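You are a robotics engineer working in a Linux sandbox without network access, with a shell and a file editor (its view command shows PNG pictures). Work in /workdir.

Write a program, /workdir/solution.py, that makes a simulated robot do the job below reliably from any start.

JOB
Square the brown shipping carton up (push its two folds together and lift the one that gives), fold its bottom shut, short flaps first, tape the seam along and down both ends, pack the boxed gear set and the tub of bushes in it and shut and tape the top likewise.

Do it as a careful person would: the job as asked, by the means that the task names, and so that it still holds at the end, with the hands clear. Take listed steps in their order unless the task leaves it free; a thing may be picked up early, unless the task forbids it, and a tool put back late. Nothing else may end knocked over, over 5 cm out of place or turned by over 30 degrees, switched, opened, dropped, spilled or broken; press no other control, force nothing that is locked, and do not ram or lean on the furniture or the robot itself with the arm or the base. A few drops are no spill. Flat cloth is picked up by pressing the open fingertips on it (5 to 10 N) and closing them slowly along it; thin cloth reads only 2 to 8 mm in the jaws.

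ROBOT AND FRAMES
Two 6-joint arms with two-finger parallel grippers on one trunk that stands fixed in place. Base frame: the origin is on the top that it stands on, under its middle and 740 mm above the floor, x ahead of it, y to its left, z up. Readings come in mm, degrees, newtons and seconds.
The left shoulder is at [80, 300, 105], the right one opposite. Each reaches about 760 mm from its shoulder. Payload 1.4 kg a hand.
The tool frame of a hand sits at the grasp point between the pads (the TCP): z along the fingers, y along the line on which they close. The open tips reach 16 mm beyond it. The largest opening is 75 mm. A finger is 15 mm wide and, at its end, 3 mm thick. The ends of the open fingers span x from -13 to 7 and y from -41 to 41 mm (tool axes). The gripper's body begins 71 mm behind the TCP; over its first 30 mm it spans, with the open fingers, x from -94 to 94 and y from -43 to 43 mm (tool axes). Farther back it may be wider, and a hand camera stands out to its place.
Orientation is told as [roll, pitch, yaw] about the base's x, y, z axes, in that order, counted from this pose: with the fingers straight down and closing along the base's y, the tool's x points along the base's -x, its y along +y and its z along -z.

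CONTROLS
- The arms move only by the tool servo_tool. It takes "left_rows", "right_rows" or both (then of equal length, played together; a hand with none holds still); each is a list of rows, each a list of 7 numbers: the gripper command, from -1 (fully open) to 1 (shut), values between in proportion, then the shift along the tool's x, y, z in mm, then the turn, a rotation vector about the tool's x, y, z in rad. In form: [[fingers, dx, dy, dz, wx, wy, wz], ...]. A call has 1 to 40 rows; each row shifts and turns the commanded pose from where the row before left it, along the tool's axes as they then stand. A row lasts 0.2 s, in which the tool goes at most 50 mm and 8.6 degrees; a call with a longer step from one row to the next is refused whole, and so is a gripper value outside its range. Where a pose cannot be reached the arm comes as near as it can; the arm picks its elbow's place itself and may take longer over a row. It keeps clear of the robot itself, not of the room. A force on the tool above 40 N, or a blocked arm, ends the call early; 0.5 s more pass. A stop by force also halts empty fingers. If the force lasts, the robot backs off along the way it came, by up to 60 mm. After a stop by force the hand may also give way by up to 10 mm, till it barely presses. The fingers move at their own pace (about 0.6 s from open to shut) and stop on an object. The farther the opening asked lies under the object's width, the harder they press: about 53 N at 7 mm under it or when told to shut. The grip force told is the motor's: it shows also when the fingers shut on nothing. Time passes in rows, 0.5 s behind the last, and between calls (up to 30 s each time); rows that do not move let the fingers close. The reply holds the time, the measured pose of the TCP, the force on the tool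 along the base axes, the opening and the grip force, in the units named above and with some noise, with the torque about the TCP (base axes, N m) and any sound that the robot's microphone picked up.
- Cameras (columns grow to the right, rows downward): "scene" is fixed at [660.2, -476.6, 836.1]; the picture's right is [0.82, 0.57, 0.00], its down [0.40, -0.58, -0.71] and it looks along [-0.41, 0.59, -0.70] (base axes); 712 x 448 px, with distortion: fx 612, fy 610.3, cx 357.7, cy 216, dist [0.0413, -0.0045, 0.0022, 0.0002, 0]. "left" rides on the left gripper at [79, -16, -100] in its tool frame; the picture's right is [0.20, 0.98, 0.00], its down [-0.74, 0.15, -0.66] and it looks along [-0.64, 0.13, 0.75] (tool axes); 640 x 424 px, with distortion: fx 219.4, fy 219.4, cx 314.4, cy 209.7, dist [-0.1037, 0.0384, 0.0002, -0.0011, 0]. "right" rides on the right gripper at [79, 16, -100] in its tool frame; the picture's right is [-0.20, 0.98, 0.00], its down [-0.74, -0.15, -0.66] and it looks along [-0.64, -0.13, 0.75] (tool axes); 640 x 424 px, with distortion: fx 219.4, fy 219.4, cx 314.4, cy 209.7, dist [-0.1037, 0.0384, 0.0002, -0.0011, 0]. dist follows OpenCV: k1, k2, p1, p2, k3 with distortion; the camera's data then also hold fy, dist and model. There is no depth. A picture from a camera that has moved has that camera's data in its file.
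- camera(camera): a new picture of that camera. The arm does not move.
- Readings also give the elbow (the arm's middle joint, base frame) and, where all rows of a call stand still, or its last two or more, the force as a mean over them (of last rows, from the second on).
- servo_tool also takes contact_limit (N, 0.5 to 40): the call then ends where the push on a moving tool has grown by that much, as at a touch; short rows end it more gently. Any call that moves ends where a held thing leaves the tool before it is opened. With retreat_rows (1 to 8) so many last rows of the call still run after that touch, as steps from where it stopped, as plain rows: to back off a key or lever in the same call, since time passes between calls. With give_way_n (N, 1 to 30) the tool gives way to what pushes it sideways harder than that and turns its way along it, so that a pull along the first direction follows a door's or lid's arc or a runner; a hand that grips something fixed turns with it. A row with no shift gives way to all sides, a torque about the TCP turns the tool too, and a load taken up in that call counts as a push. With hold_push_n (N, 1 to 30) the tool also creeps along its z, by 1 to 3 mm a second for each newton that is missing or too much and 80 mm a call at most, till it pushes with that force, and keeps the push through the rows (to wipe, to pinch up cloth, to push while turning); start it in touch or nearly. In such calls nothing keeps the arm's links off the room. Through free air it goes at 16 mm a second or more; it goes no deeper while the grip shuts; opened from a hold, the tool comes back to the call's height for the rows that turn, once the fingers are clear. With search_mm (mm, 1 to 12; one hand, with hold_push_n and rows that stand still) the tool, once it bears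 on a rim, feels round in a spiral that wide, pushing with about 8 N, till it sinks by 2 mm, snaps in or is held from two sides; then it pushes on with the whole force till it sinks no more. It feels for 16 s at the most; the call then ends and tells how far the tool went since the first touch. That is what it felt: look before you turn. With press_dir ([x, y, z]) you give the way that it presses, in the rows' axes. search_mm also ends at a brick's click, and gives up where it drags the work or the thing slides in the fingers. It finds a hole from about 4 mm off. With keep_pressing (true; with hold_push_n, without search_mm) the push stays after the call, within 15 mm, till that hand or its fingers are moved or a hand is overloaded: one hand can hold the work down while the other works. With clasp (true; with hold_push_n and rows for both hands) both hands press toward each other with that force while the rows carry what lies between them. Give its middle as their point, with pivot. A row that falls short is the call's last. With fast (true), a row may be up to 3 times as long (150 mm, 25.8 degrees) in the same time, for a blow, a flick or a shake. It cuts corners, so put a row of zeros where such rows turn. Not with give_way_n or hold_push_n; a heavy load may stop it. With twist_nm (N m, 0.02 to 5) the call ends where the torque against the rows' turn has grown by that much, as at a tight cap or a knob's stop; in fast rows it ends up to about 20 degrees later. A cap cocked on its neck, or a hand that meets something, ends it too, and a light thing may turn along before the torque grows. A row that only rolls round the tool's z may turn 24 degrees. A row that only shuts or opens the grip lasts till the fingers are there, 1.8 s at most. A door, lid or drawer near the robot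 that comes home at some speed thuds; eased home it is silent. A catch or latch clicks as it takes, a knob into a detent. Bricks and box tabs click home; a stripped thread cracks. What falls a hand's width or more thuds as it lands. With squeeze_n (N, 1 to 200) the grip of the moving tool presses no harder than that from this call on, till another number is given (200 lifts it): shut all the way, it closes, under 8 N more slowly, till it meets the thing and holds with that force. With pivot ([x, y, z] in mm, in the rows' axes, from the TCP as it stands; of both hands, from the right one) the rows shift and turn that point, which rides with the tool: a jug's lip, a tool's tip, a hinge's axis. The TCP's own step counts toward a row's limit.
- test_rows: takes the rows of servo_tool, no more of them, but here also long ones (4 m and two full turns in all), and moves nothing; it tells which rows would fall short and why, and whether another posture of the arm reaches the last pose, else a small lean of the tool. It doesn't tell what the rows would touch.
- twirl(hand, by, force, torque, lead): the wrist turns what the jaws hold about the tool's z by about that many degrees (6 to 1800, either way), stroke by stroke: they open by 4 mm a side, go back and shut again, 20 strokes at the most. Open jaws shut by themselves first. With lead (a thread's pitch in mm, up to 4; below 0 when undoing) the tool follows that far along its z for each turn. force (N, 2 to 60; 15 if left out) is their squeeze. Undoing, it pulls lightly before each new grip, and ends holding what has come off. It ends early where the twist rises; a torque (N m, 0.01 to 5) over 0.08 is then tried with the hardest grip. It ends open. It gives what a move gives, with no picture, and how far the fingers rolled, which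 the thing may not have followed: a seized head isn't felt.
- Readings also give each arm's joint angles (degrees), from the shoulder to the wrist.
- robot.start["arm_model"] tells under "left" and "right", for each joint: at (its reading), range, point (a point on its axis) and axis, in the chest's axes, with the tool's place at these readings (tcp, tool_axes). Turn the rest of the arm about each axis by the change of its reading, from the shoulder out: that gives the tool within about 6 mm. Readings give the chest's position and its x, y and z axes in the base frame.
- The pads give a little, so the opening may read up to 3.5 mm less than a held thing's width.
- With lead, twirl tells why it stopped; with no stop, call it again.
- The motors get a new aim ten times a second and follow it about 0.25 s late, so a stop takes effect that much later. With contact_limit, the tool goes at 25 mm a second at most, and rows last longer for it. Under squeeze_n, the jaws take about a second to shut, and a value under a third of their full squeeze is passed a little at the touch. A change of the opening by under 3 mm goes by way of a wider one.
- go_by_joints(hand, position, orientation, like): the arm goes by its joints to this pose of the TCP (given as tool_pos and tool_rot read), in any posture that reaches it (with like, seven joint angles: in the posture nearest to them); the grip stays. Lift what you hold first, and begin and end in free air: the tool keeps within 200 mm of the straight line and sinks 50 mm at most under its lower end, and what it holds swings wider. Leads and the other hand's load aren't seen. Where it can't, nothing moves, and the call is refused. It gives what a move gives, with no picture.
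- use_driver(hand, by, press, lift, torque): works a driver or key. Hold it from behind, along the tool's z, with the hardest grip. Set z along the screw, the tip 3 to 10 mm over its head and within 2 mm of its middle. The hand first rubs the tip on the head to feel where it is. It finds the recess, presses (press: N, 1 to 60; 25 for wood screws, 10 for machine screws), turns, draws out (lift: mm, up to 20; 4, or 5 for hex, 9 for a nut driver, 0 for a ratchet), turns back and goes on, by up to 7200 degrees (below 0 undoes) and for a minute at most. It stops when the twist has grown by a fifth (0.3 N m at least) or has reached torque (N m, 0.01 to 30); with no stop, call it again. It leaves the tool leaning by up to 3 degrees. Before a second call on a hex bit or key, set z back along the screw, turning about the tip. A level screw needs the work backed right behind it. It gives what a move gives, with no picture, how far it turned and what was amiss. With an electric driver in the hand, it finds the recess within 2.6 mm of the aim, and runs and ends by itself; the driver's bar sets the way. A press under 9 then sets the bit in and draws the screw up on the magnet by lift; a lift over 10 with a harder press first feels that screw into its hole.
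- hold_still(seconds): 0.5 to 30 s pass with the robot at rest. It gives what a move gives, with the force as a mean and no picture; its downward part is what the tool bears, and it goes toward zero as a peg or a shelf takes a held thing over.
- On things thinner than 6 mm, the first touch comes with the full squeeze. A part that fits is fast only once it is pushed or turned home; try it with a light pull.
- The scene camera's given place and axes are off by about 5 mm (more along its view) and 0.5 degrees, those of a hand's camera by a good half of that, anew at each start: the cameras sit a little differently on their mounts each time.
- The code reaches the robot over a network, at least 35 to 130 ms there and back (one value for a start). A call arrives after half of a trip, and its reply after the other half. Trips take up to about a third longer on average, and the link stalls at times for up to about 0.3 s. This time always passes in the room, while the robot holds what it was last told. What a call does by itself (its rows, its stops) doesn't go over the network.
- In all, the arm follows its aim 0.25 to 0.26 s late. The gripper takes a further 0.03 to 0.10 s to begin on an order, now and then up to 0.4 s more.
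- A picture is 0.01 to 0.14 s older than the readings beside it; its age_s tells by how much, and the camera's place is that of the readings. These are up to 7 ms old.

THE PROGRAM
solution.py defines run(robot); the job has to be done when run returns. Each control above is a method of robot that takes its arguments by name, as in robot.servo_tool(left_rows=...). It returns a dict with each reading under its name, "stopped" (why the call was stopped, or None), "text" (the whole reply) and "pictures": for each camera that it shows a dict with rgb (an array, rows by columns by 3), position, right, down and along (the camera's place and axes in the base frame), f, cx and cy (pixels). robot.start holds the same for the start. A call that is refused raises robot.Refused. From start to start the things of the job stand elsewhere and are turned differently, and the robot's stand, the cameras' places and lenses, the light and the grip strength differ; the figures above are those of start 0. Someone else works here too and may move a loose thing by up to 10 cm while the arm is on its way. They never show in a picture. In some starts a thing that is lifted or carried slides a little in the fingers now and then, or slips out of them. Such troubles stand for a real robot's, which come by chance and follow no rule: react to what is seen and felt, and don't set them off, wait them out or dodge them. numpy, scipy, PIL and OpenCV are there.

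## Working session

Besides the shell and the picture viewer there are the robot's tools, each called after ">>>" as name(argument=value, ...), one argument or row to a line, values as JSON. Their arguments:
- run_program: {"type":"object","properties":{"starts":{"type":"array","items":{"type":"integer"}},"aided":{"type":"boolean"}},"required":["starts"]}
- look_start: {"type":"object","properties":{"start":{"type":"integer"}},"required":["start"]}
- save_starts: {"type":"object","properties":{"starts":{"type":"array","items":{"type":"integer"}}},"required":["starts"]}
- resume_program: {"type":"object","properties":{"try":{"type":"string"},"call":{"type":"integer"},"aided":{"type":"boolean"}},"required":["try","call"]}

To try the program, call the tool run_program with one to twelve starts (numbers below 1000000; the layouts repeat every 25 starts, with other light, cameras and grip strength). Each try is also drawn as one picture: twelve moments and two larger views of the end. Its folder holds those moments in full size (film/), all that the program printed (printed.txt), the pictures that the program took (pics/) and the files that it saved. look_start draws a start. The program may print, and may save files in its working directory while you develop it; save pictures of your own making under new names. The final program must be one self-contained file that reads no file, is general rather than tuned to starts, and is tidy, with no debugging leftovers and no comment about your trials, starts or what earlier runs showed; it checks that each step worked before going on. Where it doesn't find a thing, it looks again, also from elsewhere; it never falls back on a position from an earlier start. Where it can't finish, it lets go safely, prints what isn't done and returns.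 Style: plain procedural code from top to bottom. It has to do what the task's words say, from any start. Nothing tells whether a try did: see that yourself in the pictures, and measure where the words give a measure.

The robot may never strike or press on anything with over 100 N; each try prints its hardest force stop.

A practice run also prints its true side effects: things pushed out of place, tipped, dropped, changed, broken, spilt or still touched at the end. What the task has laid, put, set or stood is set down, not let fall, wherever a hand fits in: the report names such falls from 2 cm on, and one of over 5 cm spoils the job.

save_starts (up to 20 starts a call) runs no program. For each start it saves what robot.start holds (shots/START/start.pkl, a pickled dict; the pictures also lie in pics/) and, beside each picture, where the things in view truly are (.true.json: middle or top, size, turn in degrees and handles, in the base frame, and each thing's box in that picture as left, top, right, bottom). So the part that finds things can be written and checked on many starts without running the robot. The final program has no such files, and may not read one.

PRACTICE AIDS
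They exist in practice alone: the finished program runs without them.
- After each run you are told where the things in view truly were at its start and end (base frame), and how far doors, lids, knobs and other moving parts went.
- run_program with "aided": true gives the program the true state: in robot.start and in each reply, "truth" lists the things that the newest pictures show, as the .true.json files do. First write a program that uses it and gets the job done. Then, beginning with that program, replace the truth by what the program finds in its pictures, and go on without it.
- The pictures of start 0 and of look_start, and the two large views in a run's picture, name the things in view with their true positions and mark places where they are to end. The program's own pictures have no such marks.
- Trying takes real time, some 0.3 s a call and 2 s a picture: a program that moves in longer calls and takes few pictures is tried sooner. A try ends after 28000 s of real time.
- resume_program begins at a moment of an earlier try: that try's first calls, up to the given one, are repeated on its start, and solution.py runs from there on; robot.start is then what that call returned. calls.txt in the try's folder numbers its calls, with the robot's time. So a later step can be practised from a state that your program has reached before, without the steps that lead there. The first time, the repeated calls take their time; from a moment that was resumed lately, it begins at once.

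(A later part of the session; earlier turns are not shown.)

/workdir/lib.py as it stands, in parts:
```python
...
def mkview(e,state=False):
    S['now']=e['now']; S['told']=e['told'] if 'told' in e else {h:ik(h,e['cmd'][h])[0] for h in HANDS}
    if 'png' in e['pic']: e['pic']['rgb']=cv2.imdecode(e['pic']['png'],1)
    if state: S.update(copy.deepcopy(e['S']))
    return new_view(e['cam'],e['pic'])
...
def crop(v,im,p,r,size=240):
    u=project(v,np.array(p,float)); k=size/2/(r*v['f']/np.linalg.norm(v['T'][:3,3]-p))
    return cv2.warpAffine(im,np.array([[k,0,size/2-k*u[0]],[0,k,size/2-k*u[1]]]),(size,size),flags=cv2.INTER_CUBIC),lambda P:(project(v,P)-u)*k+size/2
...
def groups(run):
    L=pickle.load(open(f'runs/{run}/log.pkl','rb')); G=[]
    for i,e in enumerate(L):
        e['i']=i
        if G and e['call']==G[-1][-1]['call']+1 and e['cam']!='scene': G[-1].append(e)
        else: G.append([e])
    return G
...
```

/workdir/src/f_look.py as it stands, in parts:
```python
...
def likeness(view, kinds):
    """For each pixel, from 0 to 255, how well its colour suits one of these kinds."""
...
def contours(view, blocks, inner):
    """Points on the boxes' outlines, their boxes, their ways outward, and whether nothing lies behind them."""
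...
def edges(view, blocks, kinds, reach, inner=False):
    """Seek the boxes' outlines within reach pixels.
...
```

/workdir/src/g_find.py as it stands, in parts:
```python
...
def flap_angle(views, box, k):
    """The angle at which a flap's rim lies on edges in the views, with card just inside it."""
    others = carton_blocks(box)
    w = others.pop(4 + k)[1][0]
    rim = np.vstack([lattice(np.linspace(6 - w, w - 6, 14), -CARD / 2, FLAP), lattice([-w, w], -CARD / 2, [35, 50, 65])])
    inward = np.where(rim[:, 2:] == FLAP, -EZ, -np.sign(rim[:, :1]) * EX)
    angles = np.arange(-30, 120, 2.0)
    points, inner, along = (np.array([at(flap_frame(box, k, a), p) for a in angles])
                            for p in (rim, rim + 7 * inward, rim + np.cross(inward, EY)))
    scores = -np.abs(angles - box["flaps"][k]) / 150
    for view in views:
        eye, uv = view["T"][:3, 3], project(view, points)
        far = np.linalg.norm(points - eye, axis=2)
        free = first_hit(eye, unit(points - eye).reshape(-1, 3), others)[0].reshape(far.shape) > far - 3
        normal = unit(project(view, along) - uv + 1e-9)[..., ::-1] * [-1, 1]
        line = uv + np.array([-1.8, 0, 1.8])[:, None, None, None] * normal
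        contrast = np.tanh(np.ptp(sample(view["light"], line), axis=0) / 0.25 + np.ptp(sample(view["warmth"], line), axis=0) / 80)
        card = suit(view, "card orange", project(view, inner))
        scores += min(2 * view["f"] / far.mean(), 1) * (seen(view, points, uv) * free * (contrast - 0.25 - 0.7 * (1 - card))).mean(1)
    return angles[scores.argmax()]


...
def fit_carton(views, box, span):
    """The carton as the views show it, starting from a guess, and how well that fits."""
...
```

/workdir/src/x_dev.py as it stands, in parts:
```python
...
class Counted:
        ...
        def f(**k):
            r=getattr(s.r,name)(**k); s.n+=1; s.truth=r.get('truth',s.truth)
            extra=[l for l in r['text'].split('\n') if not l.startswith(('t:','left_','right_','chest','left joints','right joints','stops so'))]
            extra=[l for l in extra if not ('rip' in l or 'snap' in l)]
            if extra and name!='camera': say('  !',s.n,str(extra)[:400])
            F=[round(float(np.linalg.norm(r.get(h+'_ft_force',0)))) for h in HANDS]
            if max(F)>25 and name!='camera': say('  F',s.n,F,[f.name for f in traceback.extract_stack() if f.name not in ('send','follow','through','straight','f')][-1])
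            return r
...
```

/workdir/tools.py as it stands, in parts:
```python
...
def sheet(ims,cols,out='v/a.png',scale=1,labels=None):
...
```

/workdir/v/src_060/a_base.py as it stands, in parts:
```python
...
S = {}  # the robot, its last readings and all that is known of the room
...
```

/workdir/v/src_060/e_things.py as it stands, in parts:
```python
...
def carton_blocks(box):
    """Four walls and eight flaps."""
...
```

```bash
cd /workdir && cat src/m_pack.py src/p_job.py
```

```text
# ---------------------------------------------------------------- picking up and setting down

HOVER = 65 * EZ
GRIP_WIDTHS = {"gear set": (30, 60), "tub": (30, 60), "gun": (15, 30)}
FLOOR = 2 * CARD


def good_grip(offset, tilt):
    return frame([offset, 0, 28], lean(0, tilt, 180))


def grips(name, for_work):
    """Tool poses in a thing's frame: those to pack or to tape with, or all that do to move it."""
    if name == "gun":
        return [GUN_GRIP @ frame(R=ry(-4) @ rz(spin)) for spin in ((0,) if for_work else (0, 180))]
    spins = range(0, 360, 180 if name == "gear set" else 30)
    offset = 28 if for_work and name == "gear set" else 0
    return [frame(R=rz(spin)) @ good_grip(offset, tilt) for tilt in ((38,) if for_work else (8, 30, 19, 42)) for spin in spins]


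def thing_balls(name):
    if name == "gun":
        return GUN_BALLS
    reach = GOODS[name][0] / 2 - 27
    return np.array([[x, 0, 24, 33] for x in (-reach, 0, reach)])


def in_hand(hand, name, grip):
    """Note that the hand holds a thing; grip is the tool's pose in the thing's frame."""
    balls = thing_balls(name)
    S["things"].pop(name, None)
    S["holds"][hand], S["grip"] = name, grip
    S["held"][hand] = np.column_stack([at(inv(grip), balls[:, :3]), balls[:, 3]])
    if name == "gun":
        S["load"][hand], S["tip"][hand] = (GUN_WEIGHT, at(inv(grip), GUN_MIDDLE)), at(inv(grip), ROLLER)


def empty(hand):
    S["holds"][hand], S["held"][hand], S["load"][hand] = None, np.zeros((0, 4)), (0.0, np.zeros(3))
    S["tip"][hand], S["push"][hand] = np.zeros(3), np.zeros(6)


def grip_ease(hand, T):
    poses = (T, shifted(T, HOVER))
    if min(ik(hand, P)[1] for P in poses) < -2:
        return -99.0
    low, high = (ease(hand, P, S["things"]["carton"], 75.0) for P in poses)
    return min(low.min(), high[0] + 10, high[1:].min(), 28.0)


def best_grip(hand, name, T, for_work):
    """The grip that suits the hand best for the thing at T, and its ease."""
    shape = S["things"].pop(name, None)
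    choices = grips(name, for_work)
    scores = [grip_ease(hand, T @ grip) - 0.05 * k - 0.02 * abs(ik(hand, T @ grip)[0][5]) for k, grip in enumerate(choices)]
    if shape:
        S["things"][name] = shape
    return choices[int(np.argmax(scores))], max(scores)


def make_room(hand, T):
    """Take the other hand away if it is near where this one is to go."""
    other, there = OTHER[hand], np.vstack(body(hand, true_ik(hand, T)[0]))
    if ball_gap(there, body(other, S["aim"][other])[0][:FIXED]) < 50:
        travel(other, HOME + [25 * SIDE[other], -20, 15, 0, 0, 0], margin=14)


def holds_on(hand):
    name = S["holds"][hand]
    say('hold', name, opening(hand))  #D
    return GRIP_WIDTHS[name][0] < opening(hand) < GRIP_WIDTHS[name][1]


def check_hold(hand):
    if not holds_on(hand):
        raise Trouble("the %s has slipped out of the fingers" % S["holds"][hand])


def release(hand, name):
    jaws({hand: 60.0 if name == "gun" else 75.0}, squeeze_n=200)
    empty(hand)


def see_grip(hand, views):
    """Note how the gun hangs in the fingers, where it may have slid or sagged; True if it is still held well."""
    G, pivot = tool(hand) @ inv(S["first grip"]), frame(S["first grip"][:3, 3])
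    views = shaded(views, S["things"]["carton"])

    def hanging(x):
        return G @ pivot @ nudge(x) @ inv(pivot)

    slips = lattice(np.arange(-16, 29, 4), np.arange(-40, 5, 4), np.arange(-3, 31, 3))
    poses = [hanging([along, 0, out, 0, sag, 0]) for along, out, sag in slips]
    scores = sum(weight * evidence(views, kinds, np.array([at(T, points) for T in poses])).mean(1)
                 for kinds, weight, points in LOOKS["held gun"]) - 0.002 * np.linalg.norm(slips, axis=1)
    G = poses[scores.argmax()]
    x, share = fit(views, lambda x: outline("gun", hanging(x)), "red orange card", [6, 1.5, 4, 1, 4, 1], (8, 5, 4))
    in_hand(hand, "gun", inv(hanging(x)) @ tool(hand))
    say('grip', slips[scores.argmax()], scores.max().round(2), x, round(share, 2), S["grip"][:3, 3], atan2(S["grip"][0, 2], -S["grip"][2, 2]).round(1)); gun(hand)  #D
    return S["grip"][2, 3] < 33 and abs(S["grip"][0, 2]) < sin(13)


def hover_over(hand, name, for_work):
    """Bring the open hand over a thing and look at it from there, till it lies as expected; gives the grip."""
    for _ in range(4):
        grip = best_grip(hand, name, S[name], for_work)[0]
        make_room(hand, S[name] @ grip)
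        travel(hand, shifted(S[name] @ grip, HOVER), margin=16)
        settle(hand)
        was, yaws = S[name], [0] if name == "tub" else yaw_of(S[name]) + np.arange(-40, 41, 4)
        now = find(shaded(take(hand, "scene"), S["things"]["carton"]), name, was[:2, 3], (110, 110), yaws)
        far, angle = apart(was, seek(name) if now is None else note(name, now))
        if far < 14 and angle < 8:
            return grip
    raise Trouble("the %s does not stay where it is seen" % name)


def pick(hand, name, for_work):
    """Grip a thing from above and lift it; grip it anew if it is missed or slips."""
    for _ in range(4):
        release(hand, name)
        grip = S["first grip"] = hover_over(hand, name, for_work)
        T = S[name] @ grip
        straight({hand: shifted(T, 34 * EZ)}, 10)
        settle(hand)
        straight({hand: T}, 8)
        if tool(hand)[2, 3] > T[2, 3] + 9:
            say('came down on it')  #D
            straight({hand: shifted(T, HOVER)}, 10)
            continue
        jaws({hand: 0.0}, squeeze_n=200 if name == "gun" else 35)
        in_hand(hand, name, grip)
        straight({hand: shifted(T, HOVER)}, 10)
        if not holds_on(hand):
            note(name, S[name])
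        elif name != "gun" or see_grip(hand, take(hand, "scene")):
            return
        else:
            set_down(hand, S[name])
    release(hand, name)
    raise Trouble("the %s does not stay in the fingers" % name)


def set_down(hand, place):
    """Lower what the hand holds over a place on the table, and let go."""
    name, T = S["holds"][hand], place @ S["grip"]
    straight({hand: shifted(T, 8 * EZ)}, 10)
    check_hold(hand)
    straight({hand: shifted(T, -4 * EZ)}, 3)
    weight, S["tip"][hand] = S["load"][hand]
    if weight:
        straight({hand: shifted(T, -EZ)}, 3, {hand: -weight * EZ}, least=4)
    release(hand, name)
    straight({hand: shifted(T, HOVER)}, 14)
    note(name, place)


def put(hand, place):
    """Carry what the hand holds to a place on the table and set it down."""
    make_room(hand, place @ S["grip"])
    travel(hand, shifted(place @ S["grip"], HOVER), margin=22, pace=0.7)
    settle(hand, within=3.0)
    check_hold(hand)
    if S["holds"][hand] == "gun":
        see_grip(hand, take(hand, "scene"))
    set_down(hand, place)


def free_places(name, hands, keep_out):
    """Places for a thing that are clear of all else, those handiest for these hands first."""
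    balls = thing_balls(name)
    feet = [block(frame(foot(h)), [-45, -105, -105], [45, 105, 100]) for h in HANDS]
    blocks = POLE + feet + [b for other, thing in S["things"].items() if other != name for b in thing]
    spots, found = lattice(np.arange(0, 580, 20), np.arange(-700, 701, 20), 0), []
    for yaw in range(0, 360, {"gun": 15, "gear set": 30, "tub": 45}[name]):
        laid = np.tile(np.column_stack([balls[:, :3] @ rz(yaw).T * [1, 1, 0.3], balls[:, 3]]), (len(spots), 1, 1))
        laid[..., :3] += spots[:, None]
        gaps, clear = (block_gaps(laid.reshape(-1, 4), near).reshape(len(spots), -1).min(1) for near in (blocks, keep_out + feet))
        edge = (inside_table(laid[..., :3]) - laid[..., 3]).min(1)
        held = spots + rz(yaw) @ grips(name, False)[0][:3, 3]
        cost = np.max([np.abs(np.linalg.norm((held - foot(h))[:, :2], axis=1) - 320) for h in hands], axis=0)
        cost -= 2 * np.minimum(gaps, 55) + 2 * np.minimum(edge, 25)
        found += [(cost[k], *spots[k, :2], yaw) for k in np.flatnonzero((gaps > 22) & (clear > 0) & (edge > 4))]
    return [spot(*place) for _, *place in sorted(found)]


def place_for(name, hand, grip, taker, for_work, keep_out):
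    """A free place where this hand can set the thing down and the taker can pick it up, or None."""
    best, tried = (4.0, None), 0
    for place in free_places(name, {hand, taker}, keep_out):
        if tried > 150 or best[0] > 17:
            break
        if ik(hand, place @ grip)[1] > 6 and any(ik(taker, place @ g)[1] > 6 for g in grips(name, for_work)):
            shape, tried = S["things"].pop(name, []), tried + 1
            score = grip_ease(hand, place @ grip)
            S["things"][name] = shape
            if score > best[0]:
                best = max(best, (min(score, best_grip(taker, name, place, for_work)[1]), place), key=lambda b: b[0])
    return best[1]


def hand_to(taker, name, for_work=True, keep_out=()):
    """Move a thing, from hand to hand if need be, till it lies clear of the boxes and in the taker's reach."""
    balls, keep_out = thing_balls(name), list(keep_out)
    for _ in range(4):
        here = np.column_stack([at(S[name], balls[:, :3]), balls[:, 3]])
        if best_grip(taker, name, S[name], for_work)[1] > 2 and (not keep_out or block_gaps(here, keep_out).min() > -12):
            return
        hand = max(HANDS, key=lambda h: best_grip(h, name, S[name], False)[1] + 15 * (h == taker))
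        grip = best_grip(hand, name, S[name], False)[0]
        place = place_for(name, hand, grip, taker, for_work, keep_out)
        if place is None and hand != taker:
            place = place_for(name, hand, grip, taker, False, [])
        if place is None:
            break
        say('move', name, hand, place[:2, 3], round(yaw_of(place)))  #D
        pick(hand, name, False)
        put(hand, place if name == "gun" else on_table(place @ grip @ inv(S["grip"])))
    raise NoWay("there is no free place for the %s" % name)


# ---------------------------------------------------------------- packing

def reaching(hand, T):
    """The pose, leaned away from the shoulder as far as the wrist needs to bend and to clear the carton."""
    axis, middle = unit(np.cross(T[:3, 3] - foot(hand), EZ)), T[:3, 3] + 50 * EZ
    for angle in np.radians(np.arange(0, 46, 2)):
        P = frame(middle, turn(axis * angle)) @ frame(-middle) @ T
        q, spare = true_ik(hand, P)
        if spare > 5 and block_gaps(body(hand, q)[0][HAND_BALLS:FIXED], S["things"]["carton"]).min() > 0:
            break
    return P


def lower_in(hand, name, end):
    """Set one of the goods down at one end of the open carton."""
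    def inside(x, z):
        seam = seam_frame(S["box"])
        return reaching(hand, spot(*seam[:2, 3], yaw_of(seam) + end, FLOOR) @ frame([x, 0, z]) @ good_grip(0, 38))

    way = [(48, 205), (52, 153), (62, 135), (62, 85), (54, 50)]
    observe(hands=[OTHER[hand]])
    make_room(hand, inside(*way[0]))
    travel(hand, inside(*way[0]), margin=20, pace=0.7)
    settle(hand, within=2.5)
    check_hold(hand)
    for point in way[1:] + [(54, 8)]:
        straight({hand: inside(*point)}, 9)
    show(hand)  #D
    straight({hand: inside(54, -3)}, 3)
    show(hand); tell()  #D
    jaws({hand: 70.0})
    empty(hand)
    for point in way[::-1]:
        straight({hand: inside(*point)}, 14)


def is_packed(hand, name):
    """Look into the carton for the colour of one of the goods."""
    points = at(on_table(S["box"]["T"]), lattice(np.arange(-100, 101, 5), np.arange(-65, 66, 5), FLOOR + GOODS[name][2]))
    make_room(hand, tip_at(points.mean(0) + 220 * EZ, lean(-45 * SIDE[hand], 30, 0)))
    watch(hand, points[::37], 82)
    views = shaded(take(hand), S["things"]["carton"])
    area = 25 * (evidence(views, "blue" if name == "tub" else "paper", points) > 0.3).sum()
    say('packed', name, area)  #D
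    return area > 400


def pack(name, end):
    hand = S["packer"][name]
    if name not in S["fetched"] or not is_packed(hand, name):
        hand_to(hand, name)
        pick(hand, name, True)
        S["fetched"].append(name)
        lower_in(hand, name, end)
        if not is_packed(hand, name):
            raise Trouble("the %s is not seen in the carton" % name)
    S["things"].pop(name, None)


# ---------------------------------------------------------------- the job

def plan_places():
    """Choose where to square, turn and tape the carton: as far out as the table and the leaflet allow."""
    side = np.sign(S["box"]["T"][1, 0])

    def fits(T, a, b, bearing):
        rim = np.column_stack([at(T, border(a, b, 5)), np.zeros(32)])
        return block_gaps(rim, POLE + S["things"].get("leaflet", [])).min() > 12 and inside_table(at(T, [bearing, 0, 0])) > 0

    for t in np.linspace(0, 1, 11):
        S["station"] = spot(250 - 49 * t, 90 + 45 * t, 40 + 10 * t)
        if fits(S["station"], END, WIDE / 2 + CARD, END):
            break
    for x in np.arange(235, 199, -5):
        S["bench"] = spot(x, 30 * side, 90 * side)
        if fits(S["bench"], (LONG + WIDE) / 2, HIGH / 2 + FLAP, 0) and inside_table([x + 75, 0, 0]) > 0:
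            break
    S["stand"] = spot(x, 85, 90)
    S["work area"] = [block(S["bench"], [-315, -125, 0], [235, 125, 200]), block(np.eye(4), [90, -130, 0], [x + 160, 265, 200]),
                      block(S["station"], [-280, -45, 0], [0, 45, 200]), block(S["station"], [-130, -100, 0], [150, 100, 200])]
    S["packer"] = {"gear set": "left" if S["gear set"][1, 3] > 40 else "right", "tub": "left"}
    say('places', S["station"][:2, 3], x)  #D


def clear_table():
    """Put the goods out of the way, each in reach of the hand that will pack it."""
    plan_places()
    for name in sorted(GOODS, key=lambda name: max(best_grip(h, name, S[name], False)[1] for h in HANDS) < 8):
        try:
            hand_to(S["packer"][name], name, True, S["work area"])
        except NoWay:
            S["packer"][name] = OTHER[S["packer"][name]] if name == "gear set" else "left"
            hand_to(S["packer"][name], name, name == "gear set", S["work area"])


def square():
    for _ in range(9):
        box = observe()
        off = inv(low_fold(flat_at(S["bench"]))) @ low_fold(box)
        far, angle = np.hypot(off[0, 3] - np.clip(off[0, 3], 0, 70 * (box["angle"] > 30)), off[1, 3]), abs(yaw_of(off))
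        slack = 1 + (box["angle"] > 10)
        if box["angle"] > 73:
            return
        if far < 14 * slack and angle < 4.5 * slack:
            square_up()
        elif far < 60 and angle < 15:
            drag_flat(S["bench"], 2)
        else:
            drag_flat(shifted(S["bench"], -22 * EX), 1)
    raise Trouble("the walls do not stay up")


def bring_carton(place, within=8.0, degrees=4.0):
    """Carry the carton till it is seen at the place."""
    for _ in range(4):
        far, angle = apart(S["box"]["T"], brought_to(place))
        if far < within and angle < degrees:
            return
        carry(place)
        observe()
        within, degrees = within + 3, degrees + 1
    raise Trouble("the carton does not come to its place")


def stand_carton(up):
    """Turn the carton between the hands till its bottom (up is 1) or its top (-1) is up."""
    place = S["stand"]
    for _ in range(4):
        if up * S["box"]["T"][2, 2] > 0.5:
            return
        bring_carton(place, 22, 5)
        before, axis = S["box"], up * S["box"]["T"][:3, 2]
        quarter_turn(-np.sign(axis[0]) if abs(axis[0]) > 0.5 else 1, place)
        observe([before])
    raise Trouble("the carton does not turn over")


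def fold_shut(place, overbend):
    """Fold the side that is up shut, first the short flaps at the place; overbend tells how far they can be pushed in."""
    jams = overbend < 140
    for _ in range(8):
        short, long = (S["box"]["flaps"][list(flaps_on_top(pair).values())] for pair in ((0, 1), (2, 3)))
        if long.min() > 40:
            return
        if abs(S["box"]["angle"] - 90) > 13:
            true_up(place)
        elif short.min() < 65 and long.max() < 20:
            bring_carton(place, *((14, 6) if jams else (25, 14)))
            fold_short(overbend)
        else:
            bring_carton(S["station"], 14, 6)
            if jams and long.max() < 33:
                trap_short_flaps()
            else:
                fold_long()
                jams = True
        observe()
    raise Trouble("the flaps do not stay folded")


def fold_bottom():
    stand_carton(1)
    fold_shut(S["stand"], 150)


def fold_top():
    observe()
    fold_shut(S["station"], 128)


def tape():
    flaps = loose_flaps(S["box"])
    if flaps:
        bring_carton(S["station"], 10, 4)
        hand_to("left", "gun")
        pick("left", "gun", True)
        bring_gun()
        measure_grip()
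        hold_flaps()
        shut, whole = S["box"], tape_seam()
        note_carton(bent(shut, flaps[:2], 90 if whole else 55))
        put("left", S["gun"])
        if not is_taped(shut, whole):
            raise Trouble("the tape does not lie along the seam and down both ends")
        S["taped"] += flaps
    return_gun()


def turn_over():
    stand_carton(-1)
    bring_carton(S["station"], 14, 5)


def return_gun():
    place = S["gun's place"]
    far, angle = apart(S["gun"], place)
    if far > 25 or angle > 12:
        hand = "left" if place[1, 3] > 0 else "right"
        hand_to(hand, "gun", False)
        pick(hand, "gun", False)
        put(hand, place)


STEPS = [("find the things", look_round), ("clear the table's middle", clear_table), ("square the carton up", square),
         ("fold the bottom shut", fold_bottom), ("tape the bottom", tape), ("turn the carton over", turn_over),
         ("pack the gear set", partial(pack, "gear set", 0)), ("pack the tub", partial(pack, "tub", 180)),
         ("fold the top shut", fold_top), ("tape the top", tape)]


def back_off(hand):
    """Stop pushing and draw the hand back from what it touches."""
    follow({hand: [S["aim"][hand]] * 2}, {hand: NO_PUSH})
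    T, gap = aim(hand), room(hand)
    away = unit((T[:3, 3] - (S["box"]["T"][:3, 3] if "box" in S else 0)) * [1, 1, 0] + 20 * EZ)
    ways = [true_ik(hand, shifted(T, d * unit(way))) for d in (30, 60) for way in (away, away + EZ, EZ, EZ - T[:3, 2], -T[:3, 2])]
    best = max([S["aim"][hand]] + [q for q, spare in ways if spare > 0], key=lambda q: min(gap(q), 35))
    follow({hand: np.linspace(S["aim"][hand], best, 6)})
    anchor(hand)


def let_go():
    """Free both hands, set down what they hold, and look again at all that may have moved."""
    for hand in HANDS:
        back_off(hand)
    for hand in HANDS:
        name = S["holds"][hand]
        if name and holds_on(hand):
            put(hand, S[name])
        elif name:
            release(hand, name)
            seek(name)
    if "table" in S:
        observe()


def attempt(name, step):
    """Do a step; True if it worked."""
    try:
        step()
    except (Trouble, S["robot"].Refused) as why:
        where()  #D
        print("Could not %s: %s" % (name, why))
        return False
    return True


def run(robot):
    begin(robot)
    draw_postures()
    for hand in HANDS:
        anchor(hand)
    for k, (name, step) in enumerate(STEPS):
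        for _ in range(3):
            if attempt(name, step):
                break
            attempt("let go", let_go)
        else:
            print("Not done: " + ", ".join(name for name, _ in STEPS[k:]))
            break
    for hand in HANDS:
        attempt("take the %s hand clear" % hand, partial(travel, hand, HOME))
```

```bash
cd /workdir && cat src/x_dev.py e.py r.py b.sh s.sh o.sh tp.sh; ls; ls runs 2>/dev/null | tail -5
```

```text
import pickle, time, copy, sys, traceback
np.set_printoptions(suppress=True,linewidth=220,precision=1)
LOG=[]; OUT=open('out.txt','w')
def say(*a): print(*a,file=OUT); OUT.flush()
class Counted:
    def __init__(s,robot,n=0): s.r=robot; s.n=n; s.start=robot.start; s.Refused=robot.Refused; s.truth=robot.start.get('truth')
    def __getattr__(s,name):
        def f(**k):
            r=getattr(s.r,name)(**k); s.n+=1; s.truth=r.get('truth',s.truth)
            extra=[l for l in r['text'].split('\n') if not l.startswith(('t:','left_','right_','chest','left joints','right joints','stops so'))]
            extra=[l for l in extra if not ('rip' in l or 'snap' in l)]
            if extra and name!='camera': say('  !',s.n,str(extra)[:400])
            F=[round(float(np.linalg.norm(r.get(h+'_ft_force',0)))) for h in HANDS]
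            if max(F)>25 and name!='camera': say('  F',s.n,F,[f.name for f in traceback.extract_stack() if f.name not in ('send','follow','through','straight','f')][-1])
            return r
        return f
def mark(name):
    pickle.dump((S['robot'].n,{k:v for k,v in S.items() if k not in('robot',)}),open(f'state_{name}.pkl','wb')); say('MARK',name,'call',S['robot'].n,'t',S['now']['t'])
def restore(robot,path):
    n,st=pickle.load(open(path,'rb')); S['taped']=[]; S['fetched']=[]; S.update(st); 'bench' in S and S.setdefault('stand',spot(S['bench'][0,3],85,90)); S['robot']=Counted(robot,n)
def snap(*cams,tag=''):
    for c in cams:
        r=S['robot'].camera(camera=c); p=dict(r['pictures'][c])
        LOG.append(dict(cam=c,tag=tag,pic=p,now={k:v for k,v in S['now'].items() if k not in('pictures','text','truth')},truth=r.get('truth'),told=dict(S['told'])))
    return p
def dump(): pickle.dump(LOG,open('log.pkl','wb'))
def truth(): return {t['name'].replace('brown shipping carton','c'):t for t in S['robot'].truth}
def tell(tag=''):
    T=truth(); s=''
    for n in sorted(T):
        t=T[n]
        if 'now' in t and (abs(t['now'])>1 and 'back wall' not in n): s+=' '+''.join(w[0] for w in n.split()[1:])+'=%.1f'%t['now']
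        elif n=='c' or (n=='red tape gun' and t['centre'][2]>32): s+=f" {n[:3]}{[int(x) for x in t['centre']]} y{t.get('yaw')} t{t.get('tilt')}"
    say('   T',tag,s)
def show(h,tag=''):
    n=S['now']; tip=frame(S['tip'][h]); A=aim(h)@tip; T=tool(h)@tip
    extra=[l for l in n['text'].split('\n') if not l.startswith(('t:','left_','right_','chest','left joints','right joints','stops so'))]
    say(tag,S['robot'].n,n['t'],h[0],'aim',A[:3,3].round(0),'d',(T-A)[:3,3].round(1),'push',felt_push(h).round(1),n[h+'_opening'],extra or '')
def cal9():
    for h in HANDS:
        z=np.load(f'/workdir/v/cal9_{h}.npy').reshape(8,6); S['errors'][h]=z[[0,2,3,4,5,6,7,1]]
LIMIT=3000
def watchdog():
    import threading, os, faulthandler
    def bark():
        say('WATCHDOG'); faulthandler.dump_traceback(file=OUT); OUT.flush()
        try: dump()
        finally: os._exit(3)
    t=threading.Timer(LIMIT,bark); t.daemon=True; t.start(); return t
def run(robot):
    dog=watchdog(); t0=time.time()
    try: trial(robot)
    except Exception: where()
    dump(); dog.cancel(); import resource; u=resource.getrusage(0); say('real',round(time.time()-t0),'cpu',round(u.ru_utime),'MB',u.ru_maxrss//1000)
def ang():
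    T=truth(); return [T[n]['now'] for n in ('c left wall','c right wall') if n in T][0]

WALLS=['left','right','front','back']
def true_box(T=None):
    T=T or truth(); names=[f'c {w} wall' for w in WALLS]+[f'c {w} {e} flap' for e in ('bottom','top') for w in WALLS]; names[2]='c'
    old=S.setdefault('tb',dict(a=2.,f=np.zeros(8)))
    for n in names[:2]:
        if n in T: old['a']=T[n]['now']
    if names[3] in T: old['a']=180-T[names[3]]['now']
    for k in range(8):
        if names[4+k] in T: old['f'][k]=T[names[4+k]]['now']
    B=carton_blocks(carton(np.eye(4),old['a'],old['f'])); I=[i for i,n in enumerate(names) if n in T]
    P=np.array([B[i][0][:3,3] for i in I]); Q=np.array([T[names[i]]['centre'] for i in I])
    R=Rotation.align_vectors(Q-Q.mean(0),P-P.mean(0))[0].as_matrix()
    return carton(frame(Q.mean(0)-R@P.mean(0),R),old['a'],old['f'])
def like(b,guess):
    return min([b,spun(b)],key=lambda c:apart(c['T'],guess['T'])[1])
def tell(tag=''):
    b=true_box(); b=like(b,S['box']) if 'box' in S else b
    e=Rotation.from_matrix(b['T'][:3,:3]).as_euler('xyz',degrees=True)
    say('   T',tag,b['T'][:3,3].round(0),'rpy',e.round(0),'a',round(b['angle'],1),b['flaps'].round(0))
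def true_find(guess=None):
    return note_carton(like(true_box(),guess or S['box']))
_through=through
def through(paths,pushes=None,**o):
    n=max(len(p) for p in paths.values()); m=S.get('split')
    if not m or n<=m+2: return _through(paths,pushes,**o)
    for i in range(0,n,m):
        ok=_through({h:p[i:i+m] for h,p in paths.items()},pushes and {h:(p[i:i+m] if np.ndim(p)==2 else p) for h,p in pushes.items()},**o)
        S.get('each',lambda:[show(h,' .') for h in paths])()
        [snap(c) for c in S.get('cams',['scene'])]; tell()
    return ok
def onwalls(pair=(0,1)):
    b=like(true_box(),S['box'])
    say('  on',*[at(inv(wall_frames(b)[k]),tip(h)).round(0) for h,k in facing_walls(b,pair).items()])
def gun(h='left'):
    T=truth(); t=T.get('red tape gun')
    if t:
        G=tool(h)@inv(S['grip']); say('   G centre',at(inv(G),t['centre']).round(0),'handle',at(inv(G),t['handles'][0]).round(0),'torques',(felt_torques(h)*100).round(0))
def others():
    for n,t in truth().items():
        if not n.startswith(('c','blue','boxed','tub','red tape gun')): say('   O',t)
def true_grip(h='left'):
    t=truth()['red tape gun']; G=tool(h)@inv(S['grip']); c=at(inv(G),t['centre']); d=c-at(inv(G),t['handles'][0])
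    R=ry(atan2(-d[2],d[0])); in_hand(h,inv(frame(c-R@[0,0,29],R))@S['grip'])
def log(c):
    n=S['now']; p=dict(n['pictures'][c]); p['png']=cv2.imencode('.png',np.asarray(p.pop('rgb'),np.uint8))[1]
    LOG.append(dict(cam=c,tag=S.get('stage',''),call=S['robot'].n,pic=p,now={k:v for k,v in n.items() if k not in('pictures','text','truth')},truth=n.get('truth'),told=dict(S['told']),
        S=copy.deepcopy({k:S[k] for k in S if k not in ('robot','now','postures','eyes','each')})))
def snap(*cams,tag=''): return take(*cams)


def judge(b,share):
    if b is None: return say('   V none')
    t=like(true_box(),b); 
    say('   V',round(share,2),b['T'][:3,3].round(0),'yaw',round(yaw_of(b['T'])),'a',round(b['angle']),b['flaps'].round(0),'| err',(b['T']-t['T'])[:3,3].round(0),round(apart(b['T'],t['T'])[1],1),round(b['angle']-t['angle'],1),(b['flaps']-t['flaps']).round(0).astype(int))
def steps(robot,first=0,last=99,state=None,tries=3):
    if state is True: pass
    elif state: restore(robot,f'/workdir/runs/{state}/state_{first}.pkl')
    else:
        begin(Counted(robot)); draw_postures()
        for h in HANDS: anchor(h)
    for k,(name,step) in list(enumerate(STEPS))[first:last]:
        S['stage']=k
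        for _ in range(tries):
            if attempt(name,step): break
            if tries>1: attempt("let go", let_go)
        else: return
        mark(k+1)
    if last==99:
        for hand in HANDS: attempt("clear", partial(travel, hand, HOME))
        take('scene'); tell()


def where():
    e=sys.exc_info(); say('EXC',repr(e[1])[:200],' > '.join(f'{f.name}:{f.lineno}' for f in traceback.extract_tb(e[2])[-9:]))


def restore_log(robot,run,k,call):
    restore(robot,f'/workdir/runs/{run}/state_{k}.pkl')
    e=[e for e in pickle.load(open(f'/workdir/runs/{run}/log.pkl','rb')) if e['call']==call][0]
    S.update(e['S']); S['now']={**e['now'],**robot.start}; S['robot'].n=call
    if 'aim' in e['S']: return
    for h in HANDS:
        take_over(h); S['told'][h]=e['told'][h]; S['cmd'][h]=fk(h,e['told'][h]); S['jaws'][h]=opening(h)
def easiest(*a,**k): return (-80,56,-60)
def trial(robot):
    restore_log(robot,'079_start6',3,187)
    S['split']=6; S['cams']=['scene']
    S['each']=onwalls
    place = spot(S["bench"][0, 3], 85, 90); axis=S["box"]["T"][:3, 2]
    quarter_turn(-np.sign(axis[0]), place)
def sub(path,a,b,n=1):
    path='/workdir/src/'+path if '/' not in path else path
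    import glob; path=glob.glob(path+'*')[0]
    s=open(path).read(); assert s.count(a)>=1,('missing',path,a); assert n==0 or s.count(a)==n,('count',s.count(a),a)
    open(path,'w').write(s.replace(a,b))
def redef(path,name,text):
    import glob,re; path=glob.glob('/workdir/src/'+path+'*')[0]; s=open(path).read()
    i=s.index('\ndef '+name+'(')+1; m=re.search(r'\n\n\n(?=\S)',s[i:]); j=i+m.start()+1 if m else len(s)
    open(path,'w').write(s[:i]+text.strip('\n')+'\n'+s[j:] if text.strip() else s[:i]+s[j+2:])
def add(path,text):
    import glob; path=glob.glob('/workdir/src/'+path+'*')[0]; s=open(path).read()
    open(path,'w').write(s.rstrip('\n')+'\n\n\n'+text.strip('\n')+'\n')
cat src/[a-w]_*.py src/x_dev.py e.py > solution.py
# s.sh RUN : summary of all starts of a run
for d in $(ls -d runs/$1_start* | sort -t t -k3 -n); do echo "== $d $(grep MARK $d/out.txt | awk '{printf "%s:%s ",$2,$4}') $(grep real $d/out.txt)"
awk '/^MARK/{m=$2} /^EXC|^  !|^  F|ANCHOR|WATCHDOG|came down/{print "  [" m+0 "]" $0}' $d/out.txt | sed 's/attempt:[0-9]* > //; s/:[0-9]* >/ >/g; s/  */ /g' | cut -c1-${2:-170} | head -${3:-9}; done
# o.sh RUN_start FROM_MARK [TO_MARK]
awk -v a="$2" -v b="${3:-99}" '/^MARK/{m=$2} (m+0>=a+0 && m+0<b+0){print}' runs/$1/out.txt | sed 's/-0\. / 0 /g; s/\. / /g; s/\.\]/]/g; s/  */ /g; s/\[ /[/g' | cut -c1-200
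sh o.sh $1 $2 $3 | grep '^roll\|^EXC' | sed 's/heard: //; s/rip, /r/g; s/rip/r/; s/^roll //' | python3 -c "
import sys,re
o=''
for l in sys.stdin:
    if l.startswith('EXC'): print(o,'\n  ',l[:70].strip()); o=''; continue
    m=re.match(r'(\S+) (\S+) (\S+) \[(.*?)\] \[(.*?)\] ?(.*)',l); f=[float(x) for x in m[5].split()]
    n=sum(x*x for x in f)**.5
    if n>3.2 or m[6].strip(): o+='%s/%d(%s)%.0fN%s '%(m[1],float(m[2]),','.join(m[4].split()),n,m[6].strip())
print(o)"
b.sh
e.py
ed.py
li.py
lib.py
o.sh
out.txt
p.py
pics
q.py
r.py
runs
s.sh
shots
solution.py
sq.sh
src
start0
t1.py
t10.py
t11.py
t12.py
t13.py
t14.py
t15.py
t15b.py
t16.py
t17.py
t2.py
t20.py
t21.py
t22.py
t23.py
t24.py
t25.py
t26.py
t27.py
t28.py
t29.py
t3.py
t4.py
t5.py
t6.py
t7.py
t8.py
t9.py
tools.py
tp.sh
v
084_start42
084_start46
084_start47
085_start30
086_start6
```

```bash
cd /workdir && sh o.sh 084_start37 0 6 | grep -v '^roll\|^squeeze\|^easiest\|^hold\|^bend\|^ [0-9]' | cut -c1-190 | head -90; cat lib.py li.py q.py | head -90
```

```text
cal 0.28 {'scene': array([87, 82]), 'left': array([100, 93, 97, 84, 82, 74, 67, 67, 95, 93, 51, 70]), 'right': array([100, 86, 87, 98, 75, 70, 75, 52, 100, 90, 92, 95])}
cal 0.16 {'scene': array([88, 89]), 'left': array([100, 97, 95, 97, 97, 98, 97, 95, 94, 94, 92, 90]), 'right': array([100, 91, 84, 93, 67, 94, 93, 91, 100, 88, 88, 97])}
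find gear set [109 92.7] 80 [2.5 1.6 2.1] 0.79 0.83
find tub [210.5 162.2] 0 [0.5 2.2 0 ] 0.66 0.49
find gun [174.3 -464.9] -2 [-0.7 0.1 -1.9] 0.63 0.71
table [293.9 -157.5] [344.6 600.9] leaflet [509.9 -80.5] -91 0.77
MARK 1 call 53 t 103.7
places [250 90] 235
move gear set left [380 320] 120
find gear set [108.2 91.9] 80 [-0.9 0.6 0.3] 0.71 0.68
move tub left [480 380] 0
find tub [211.1 161.4] 0 [0.7 -0.7 0 ] 0.59 0.5
MARK 2 call 87 t 175.1
 V 0.91 [132 -184 7] yaw -88 a 2 [0 0 0 0 0 0 0 0] | err [8 -2 0] 1.7 -0.0 [0 0 0 0 0 0 0 0]
drag {'right': array([11.7, 5.1, 0 ])}
drag {'right': array([-4., -2., 0])}
 V 0.71 [207 -40 3] yaw -95 a -1 [0 0 0 0 0 0 -1 0] | err [3 -2 -3] 2.2 -2.5 [0 0 0 0 0 0 -1 0]
drag {'left': array([4.3, -2.4, 0 ]), 'right': array([8 , 1.2, 0 ])}
drag {'left': array([0.8, -2.5, 0 ]), 'right': array([2.8, 0.2, 0 ])}
 V 0.72 [233 -30 5] yaw -91 a 1 [0 0 1 0 1 0 0 0] | err [3 -1 -1] 1.7 -1.1 [0 0 1 0 1 0 0 0]
 T [236 13 84] rpy [90 3 -93] a 114.2 [0 0 0 0 1 0 0 0]
 T [234 -48 70] rpy [90 0 -93] a 61.6 [0 0 0 0 1 0 0 0]
 V 0.71 [240 -42 68] yaw -91 a 58 [1 0 0 0 1 0 0 2] | err [6 6 -2] 1.9 -3.1 [1 0 0 0 -1 0 0 2]
 T [236 21 78] rpy [90 1 -93] a 104.4 [0 0 0 0 1 0 0 0]
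 T [236 21 76] rpy [90 0 -92] a 104.0 [0 0 0 0 1 0 0 0]
 T [238 48 56] rpy [90 0 -92] a 135.0 [0 0 0 0 1 0 0 0]
 T [234 -10 79] rpy [90 0 -92] a 87.1 [0 0 0 0 1 0 0 0]
 V 0.66 [237 -11 79] yaw -91 a 86 [1 0 1 -1 0 0 0 1] | err [3 0 0] 1.1 -0.4 [1 0 0 -1 -1 0 0 1]
MARK 3 call 168 t 330.6
slack 2.2
 on [19 -9 -4] [-12 -2 -6]
 on [21 -8 1] [-11 0 -3]
 T [238 82 81] rpy [90 1 -95] a 85.3 [0 0 0 0 1 0 0 0]
 V 0.61 [238 83 79] yaw -92 a 85 [0 1 1 0 1 0 0 -0] | err [1 0 0] 1.5 -0.2 [0 1 0 0 0 0 0 0]
slack 8.8
 on [4 -10 -2] [0 -3 -10]
 on [1 -9 -9] [2 -6 -8]
 T [235 83 126] rpy [0 1 -92] a 87.3 [0 0 0 0 1 0 0 -0]
 V 0.46 [233 83 123] yaw -90 a 86 [-3 1 4 -3 0 0 0 1] | err [-2 -1 -1] 2.3 -1.3 [-3 0 4 -3 -1 0 0 1]
 V 0.48 [233 83 123] yaw -90 a 86 [-3 0 4 -4 -1 1 1 1] | err [-2 -1 -1] 2.4 -1.3 [-3 0 4 -4 -2 1 1 1]
EXC Trouble('the carton is not seen as it should be') attempt:2465 > fold_bottom:2388 > stand_carton:2360 > observe:1297
 V 0.47 [233 83 123] yaw -90 a 86 [-3 1 4 -3 0 0 0 1] | err [-2 -1 -1] 2.0 -1.3 [-3 0 4 -3 -1 0 0 1]
 V 0.5 [233 82 123] yaw -90 a 86 [-4 1 4 -3 -1 1 1 1] | err [-2 -1 -1] 2.3 -1.3 [-4 0 4 -3 -2 1 1 1]
EXC Trouble('the carton is not seen as it should be') attempt:2465 > let_go:2459 > observe:1297
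 T [234 83 124] rpy [0 0 -91] a 87.4 [151 150 -2 -2 1 0 0 0]
 V 0.59 [232 81 123] yaw -89 a 85 [103 105 2 -2 0 1 0 1] | err [-1 -1 -1] 1.8 -2.1 [5 7 3 -1 -1 1 0 0]
slack 5.9
 on [3 -8 18] [13 -4 14]
 on [-11 -6 21] [7 -2 26]
 T [239 97 124] rpy [0 0 -140] a 87.4 [92 92 -1 -1 1 0 0 0]
 V 0.54 [242 97 122] yaw -141 a 87 [94 93 -4 -5 0 1 -1 -1] | err [1 0 -2] 0.3 -0.6 [3 1 -4 -4 -1 1 -2 -1]
 V 0.57 [243 97 122] yaw -141 a 87 [94 93 -4 -5 1 1 -2 -1] | err [1 0 -2] 0.5 -0.7 [2 1 -4 -4 0 1 -3 -1]
 T [245 96 123] rpy [0 0 -142] a 87.7 [92 92 36 32 1 0 0 0]
 T [244 96 123] rpy [0 0 -142] a 87.7 [92 92 89 89 1 0 1 0]
 V 0.59 [244 96 122] yaw -140 a 87 [87 120 53 55 1 2 -3 -1] | err [-1 0 -1] 2.1 -0.3 [-5 28 0 2 0 2 -3 -1]
MARK 4 call 253 t 519.8
move gun right [220 -120] 0
find gun [175.8 -465 ] -1 [1.3 5 0.7] 0.74 0.7
came down on it
find gun [176.6 -465.2] -1 [0.7 4.8 0 ] 0.72 0.65
came down on it
find gun [176 -463.2] -2 [-0.6 2 -0.5] 0.69 0.68
came down on it
find gun [176.1 -465.3] -1 [0 2.9 0.4] 0.74 0.7
came down on it
EXC Trouble('the gun does not stay in the fingers') attempt:2465 > tape:2401 > hand_to:2222 > pick:2146
 V 0.51 [243 96 122] yaw -139 a 87 [91 120 52 55 1 2 -2 -1] | err [-1 0 -1] 3.0 -0.0 [0 28 -1 1 0 2 -3 -1]
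 V 0.57 [245 96 122] yaw -141 a 88 [94 121 51 56 1 2 -3 -1] | err [1 0 -1] 1.7 0.2 [2 29 -2 2 0 2 -4 -1]
move gun right [220 -120] 0
find gun [177.3 -462.5] -1 [1.1 2.9 0 ] 0.69 0.73
came down on it
find gun [176.3 -463.6] -2 [-1 3.9 -0.2] 0.74 0.71
came down on it
find gun [176.2 -462.5] -2 [-0.1 1 -0.1] 0.72 0.74
came down on it
find gun [175.8 -462.9] -1 [-0.6 4.6 0.3] 0.71 0.73
grip [0 -4 18] 0.36 [2.3 -0.1 -0.1 0 -1.8 -0.8] 0.34 [-61.4 -16.9 24 ] 12.2
 G centre [-18 -1 40] handle [-108 -17 13] torques [-24 -25 -96 2 14 -4]
grip [0 4 3] 0.31 [7 -0.4 -5.8 -0.1 -3.1 -0.1] 0.7 [-64.7 -16.6 22.1] -4.1
 G centre [-6 -2 28] handle [-100 -16 28] torques [13 -41 -61 0 -12 8]
find gun [222.2 -119.6] 0 [2.2 0.4 -0.1] 0.54 0.73
grip [-4 4 6] 0.38 [2.2 0.3 0.9 0 -1.5 0.2] 0.6 [-55.9 -17.3 15.5] 0.5
 G centre [-9 -1 27] handle [-102 -12 20] torques [-24 -60 3 17 2 -0]
grip [0 0 3] 0.28 [0.9 0.7 0.1 0.1 -2.9 0.6] 0.23 [-58.9 -17.7 20 ] -3.9
 G centre [-2 -1 34] handle [-96 -15 33] torques [4 -54 119 -16 1 3]
 V 0.67 [244 95 122] yaw -141 a 82 [103 117 54 47 1 2 -3 -1] | err [-1 -1 -1] 1.4 -5.2 [11 25 1 -6 0 2 -4 -1]
 V 0.61 [247 96 122] yaw -141 a 86 [90 90 90 90 1 2 -3 -1] | err [1 1 -1] 1.9 -1.1 [-2 -2 13 12 0 2 -3 -2]
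 T [246 95 123] rpy [0 0 -142] a 87.4 [92 92 86 87 1 0 0 1]
 T [244 96 123] rpy [0 0 -142] a 87.5 [92 92 87 87 1 0 1 -0]
grip [0 0 0] 0.44 [-1.5 0.3 1 0.1 -0.9 -0.2] 0.72 [-56.5 -17.3 18.9] -4.9
import glob,pickle,numpy as np
for f in sorted(glob.glob('/workdir/src/[a-w]_*.py')): exec(open(f).read())
np.set_printoptions(suppress=True,precision=1,linewidth=200)
class Fake:
    def __init__(s,k): s.start=pickle.load(open(f'/workdir/shots/{k}/start.pkl','rb'))
TIP=np.array([0,0,15.])
def chk(h,T,w=0,ign=('arm','table')):
    q,sp=ik(h,T); return q.round(0),round(sp),round(room(h,ign,width=w)(q))
begin(Fake(9))
import itertools
def search(h,pts,boxes,azs,tilts,rolls,width=0,top=6,daz=None):
    out=[]
    shapes=[carton_blocks(b) if isinstance(b,dict) else b for b in boxes]
    daz=daz if daz is not None else [0]*len(pts)
    for az,t,r in itertools.product(azs,tilts,rolls):
        worst=None
        for p,sh,d in zip(pts,shapes,daz):
            T=tip_at(p,lean(az+d,t,r))
            if ik(h,T)[1]<0: worst=None;break
            e=ease(h,T,sh,width); worst=e if worst is None else np.minimum(worst,e)
        if worst is not None: out.append((round(worst.min()),az,t,r,worst.round(0)))
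    out.sort(key=lambda o:-o[0])
    for o in out[:top]: print('  ',h,*o)

def say(*a): print(*a)
import copy
def mkview(e,state=False):
    S['now']=e['now']; S['told']=e['told'] if 'told' in e else {h:ik(h,e['cmd'][h])[0] for h in HANDS}
    if 'png' in e['pic']: e['pic']['rgb']=cv2.imdecode(e['pic']['png'],1)
    if state: S.update(copy.deepcopy(e['S']))
    return new_view(e['cam'],e['pic'])
def draw(v,blocks,col=(0,255,0),im=None):
    im=v['rgb'].copy() if im is None else im
    for u in project(v,contours(v,blocks,True)[0]): cv2.circle(im,tuple(u.round().astype(int)),1,col,-1)
    return im
from tools import sheet
import time
PAL={'table':(40,90,120),'card':(200,150,90),'white':(255,255,255),'red':(255,0,0),'orange':(255,140,0),'blue':(0,0,255)}
def classes(v):
    P=np.array([likeness(v,k) for k in PAL]); return (np.array(list(PAL.values()))[P.argmax(0)]*P.max(0)[...,None]).astype(np.uint8)
def crop(v,im,p,r,size=240):
    u=project(v,np.array(p,float)); k=size/2/(r*v['f']/np.linalg.norm(v['T'][:3,3]-p))
    return cv2.warpAffine(im,np.array([[k,0,size/2-k*u[0]],[0,k,size/2-k*u[1]]]),(size,size),flags=cv2.INTER_CUBIC),lambda P:(project(v,P)-u)*k+size/2
def cropdraw(v,p,r,blocks,size=240,more=None):
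    im,f=crop(v,v['rgb'],p,r,size)
    for B,col in ((more,(255,0,255)),(blocks,(0,255,0))):
        if B is not None:
            for u in f(contours(v,B,True)[0]): cv2.circle(im,tuple(u.round().astype(int)),1,col,-1)
    return im
WALLS=['left','right','front','back']
def true_box_of(es,guess):
    T={}
    for e in es: T.update({t['name'].replace('brown shipping carton','c'):t for t in e['truth']})
    names=[f'c {w} wall' for w in WALLS]+[f'c {w} {e} flap' for e in ('bottom','top') for w in WALLS]; names[2]='c'
    a=2.; f=np.zeros(8)
    for n in names[:2]:
        if n in T: a=T[n]['now']
    if names[3] in T: a=180-T[names[3]]['now']
    for k in range(8): f[k]=T[names[4+k]]['now'] if names[4+k] in T else (90 if guess['flaps'][k]>60 else 0)
    B=carton_blocks(carton(np.eye(4),a,f)); I=[i for i,n in enumerate(names) if n in T]
    P=np.array([B[i][0][:3,3] for i in I]); Q=np.array([T[names[i]]['centre'] for i in I])
    R=Rotation.align_vectors(Q-Q.mean(0),P-P.mean(0))[0].as_matrix()
    b=carton(frame(Q.mean(0)-R@P.mean(0),R),a,f)
    return min([b,spun(b)],key=lambda c:apart(c['T'],guess['T'])[1])
def groups(run):
    L=pickle.load(open(f'runs/{run}/log.pkl','rb')); G=[]
    for i,e in enumerate(L):
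        e['i']=i
        if G and e['call']==G[-1][-1]['call']+1 and e['cam']!='scene': G[-1].append(e)
        else: G.append([e])
    return G
def err(b,t): return f"{(b['T']-t['T'])[:3,3].round(0)} {apart(b['T'],t['T'])[1]:.1f} a{b['angle']-t['angle']:.1f} {(b['flaps']-t['flaps']).round(0).astype(int)}"
import pickle,sys
for a in sys.argv[1:]:
    run,t=a.split(':'); L=pickle.load(open('runs/'+run.replace('_','_start')+'/log.pkl','rb'))
    print(run,' '.join(f"{i}:{e['call']}{e['cam'][0]}" for i,e in enumerate(L) if str(e['tag']) in t.split(',') and (i+1==len(L) or L[i+1]['call']>e['call']+1)))
# crops round the carton: q.py cols radius size RUN:i,j,k ...
from lib import *
import sys
ims=[];labs=[]
for a in sys.argv[4:]:
    run,I=a.split(':'); L=pickle.load(open('runs/'+run.replace('_','_start')+'/log.pkl','rb'))
    for i in eval('['+I+']'):
        v=mkview(L[i],True); ims.append(crop(v,v['rgb'],S['box']['T'][:3,3]+[0,0,20],float(sys.argv[2]),int(sys.argv[3]))[0]); labs.append(f"{run} {i%len(L)} c{L[i]['call']}")
sheet(ims,int(sys.argv[1]),labels=labs)
```

```bash
cd /workdir && python3 li.py 084_37:3,4,5 084_28:7 084_46:7; sh o.sh 084_start37 5 | grep '^ V\|EXC' | cut -c1-150; sh o.sh 084_start28 6 8 | grep packed;  sh o.sh 084_start46 6 8 | grep packed; cat > t30.py <<'E'
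from lib import *
import sys
G=groups(sys.argv[1]); g=[g for g in G if g[-1]['i']==int(sys.argv[2])][0]
vs=[mkview(e,True) for e in g]; b,sh=fit_carton(vs,S['box'],110); print(sh,S['tint'])
ims=[]
for v in vs:
    p=b['T'][:3,3]; im,f=crop(v,v['rgb'],p,200,400)
    px=max(3.0,4*v['f']/np.linalg.norm(v['T'][:3,3]-p))
    allp=contours(v,carton_blocks(b),True)[0]; pts,_,miss,_,n=edges(v,carton_blocks(b),'card orange',px,True)
    for u in f(allp): cv2.circle(im,tuple(u.round().astype(int)),2,(255,0,0),-1)
    for u in f(pts[np.abs(miss)<px*.62]): cv2.circle(im,tuple(u.round().astype(int)),2,(0,255,0),-1)
    ims.append(im); print(v['camera'],len(pts),n)
for v in vs: ims.append(crop(v,np.dstack([likeness(v,'card orange')]*3),b['T'][:3,3],200,400)[0])
sheet(ims,len(vs))
E
```

```text
084_37 47:180r 50:192r 53:197r 56:208r 59:213r 62:225r 65:236r 68:241r 71:253r 73:258s 75:269s 77:281s 79:291s 82:309r 85:314r 87:318s 89:327s 91:339s 93:347s 95:355s 97:359s 99:371s 101:379s 104:386l 106:392r 108:430s 111:440r 112:442l 114:447s 116:455s 118:459s 121:476r 124:481r 127:492r 130:497r 133:510r 136:515r 139:526r 142:531r 145:542r 148:547r 151:558r 154:563r
084_28 120:512s 122:517s 124:527r 125:543l 128:554r 129:556l 131:562s 133:565l 136:570r 138:573l 140:576r 143:587r 144:589l
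084_46 135:599s 137:603s 139:613r 140:631l 143:642r 144:644l 146:652s 148:655l 151:660r 153:663l 155:666r 158:677r 159:679l
 V 0.52 [243 85 121] yaw -88 a 87 [90 90 90 90 1 2 -3 -1] | err [-1 0 -2] 2.6 -0.7 [-2 -2 3 3 0 2 -2 -2]
 V 0.54 [243 85 121] yaw -88 a 87 [90 90 90 90 1 1 -2 -1] | err [-1 0 -2] 2.6 -0.7 [-2 -2 3 3 0 1 -2 -2]
EXC Trouble('the carton is not seen as it should be') attempt:2465 > turn_over:2416 > stand_carton:2357 > bring_carton:2346 > observe:1297
 V 0.52 [243 85 121] yaw -88 a 87 [90 90 90 90 1 2 -3 -1] | err [-1 0 -2] 2.4 -0.8 [-2 -2 3 3 0 2 -2 -2]
 V 0.53 [243 85 121] yaw -88 a 87 [90 90 90 90 1 1 -2 -1] | err [-1 0 -2] 2.4 -0.8 [-2 -2 3 3 0 1 -2 -2]
EXC Trouble('the carton is not seen as it should be') attempt:2465 > let_go:2459 > observe:1297
 V 0.48 [233 83 80] yaw -92 a 88 [90 90 90 90 1 2 -3 -1] | err [-4 0 2] 3.3 0.8 [-1 -1 3 3 0 2 -3 -2]
 V 0.48 [233 83 80] yaw -91 a 88 [90 90 90 90 0 2 -4 -0] | err [-4 0 2] 3.3 0.7 [-1 -1 3 3 -1 2 -4 -1]
EXC Trouble('the carton is not seen as it should be') attempt:2465 > turn_over:2416 > stand_carton:2360 > observe:1297
 V 0.49 [232 83 80] yaw -91 a 88 [90 90 90 90 1 2 -4 -1] | err [-5 0 2] 3.6 0.7 [-1 -1 3 3 0 2 -4 -2]
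 V 0.51 [232 82 80] yaw -91 a 88 [90 90 90 90 1 2 -4 -0] | err [-5 0 2] 3.6 0.7 [-1 -1 3 3 0 2 -4 -1]
EXC Trouble('the carton is not seen as it should be') attempt:2465 > let_go:2459 > observe:1297
 V 0.53 [236 77 52] yaw -92 a 87 [90 90 90 90 -2 0 -2 3] | err [3 -2 -3] 4.6 -0.4 [0 0 3 3 -3 0 -2 2]
 V 0.5 [236 78 52] yaw -91 a 87 [90 90 90 90 -2 0 -2 4] | err [3 -2 -3] 5.0 -0.6 [0 0 3 3 -3 0 -2 3]
EXC Trouble('the carton is not seen as it should be') attempt:2465 > turn_over:2416 > stand_carton:2360 > observe:1297
 V 0.52 [236 78 52] yaw -92 a 88 [90 90 90 90 -1 0 -2 3] | err [3 -1 -3] 4.2 0.6 [0 0 3 3 -2 0 -2 2]
 V 0.48 [236 78 52] yaw -92 a 87 [90 90 90 90 -1 1 -2 4] | err [3 -1 -3] 4.7 -0.1 [0 0 3 3 -2 1 -2 3]
EXC Trouble('the carton is not seen as it should be') attempt:2465 > let_go:2459 > observe:1297
packed gear set 5350
packed tub 0
packed tub 0
packed tub 550
packed gear set 5150
packed tub 400
packed tub 200
packed tub 625
```

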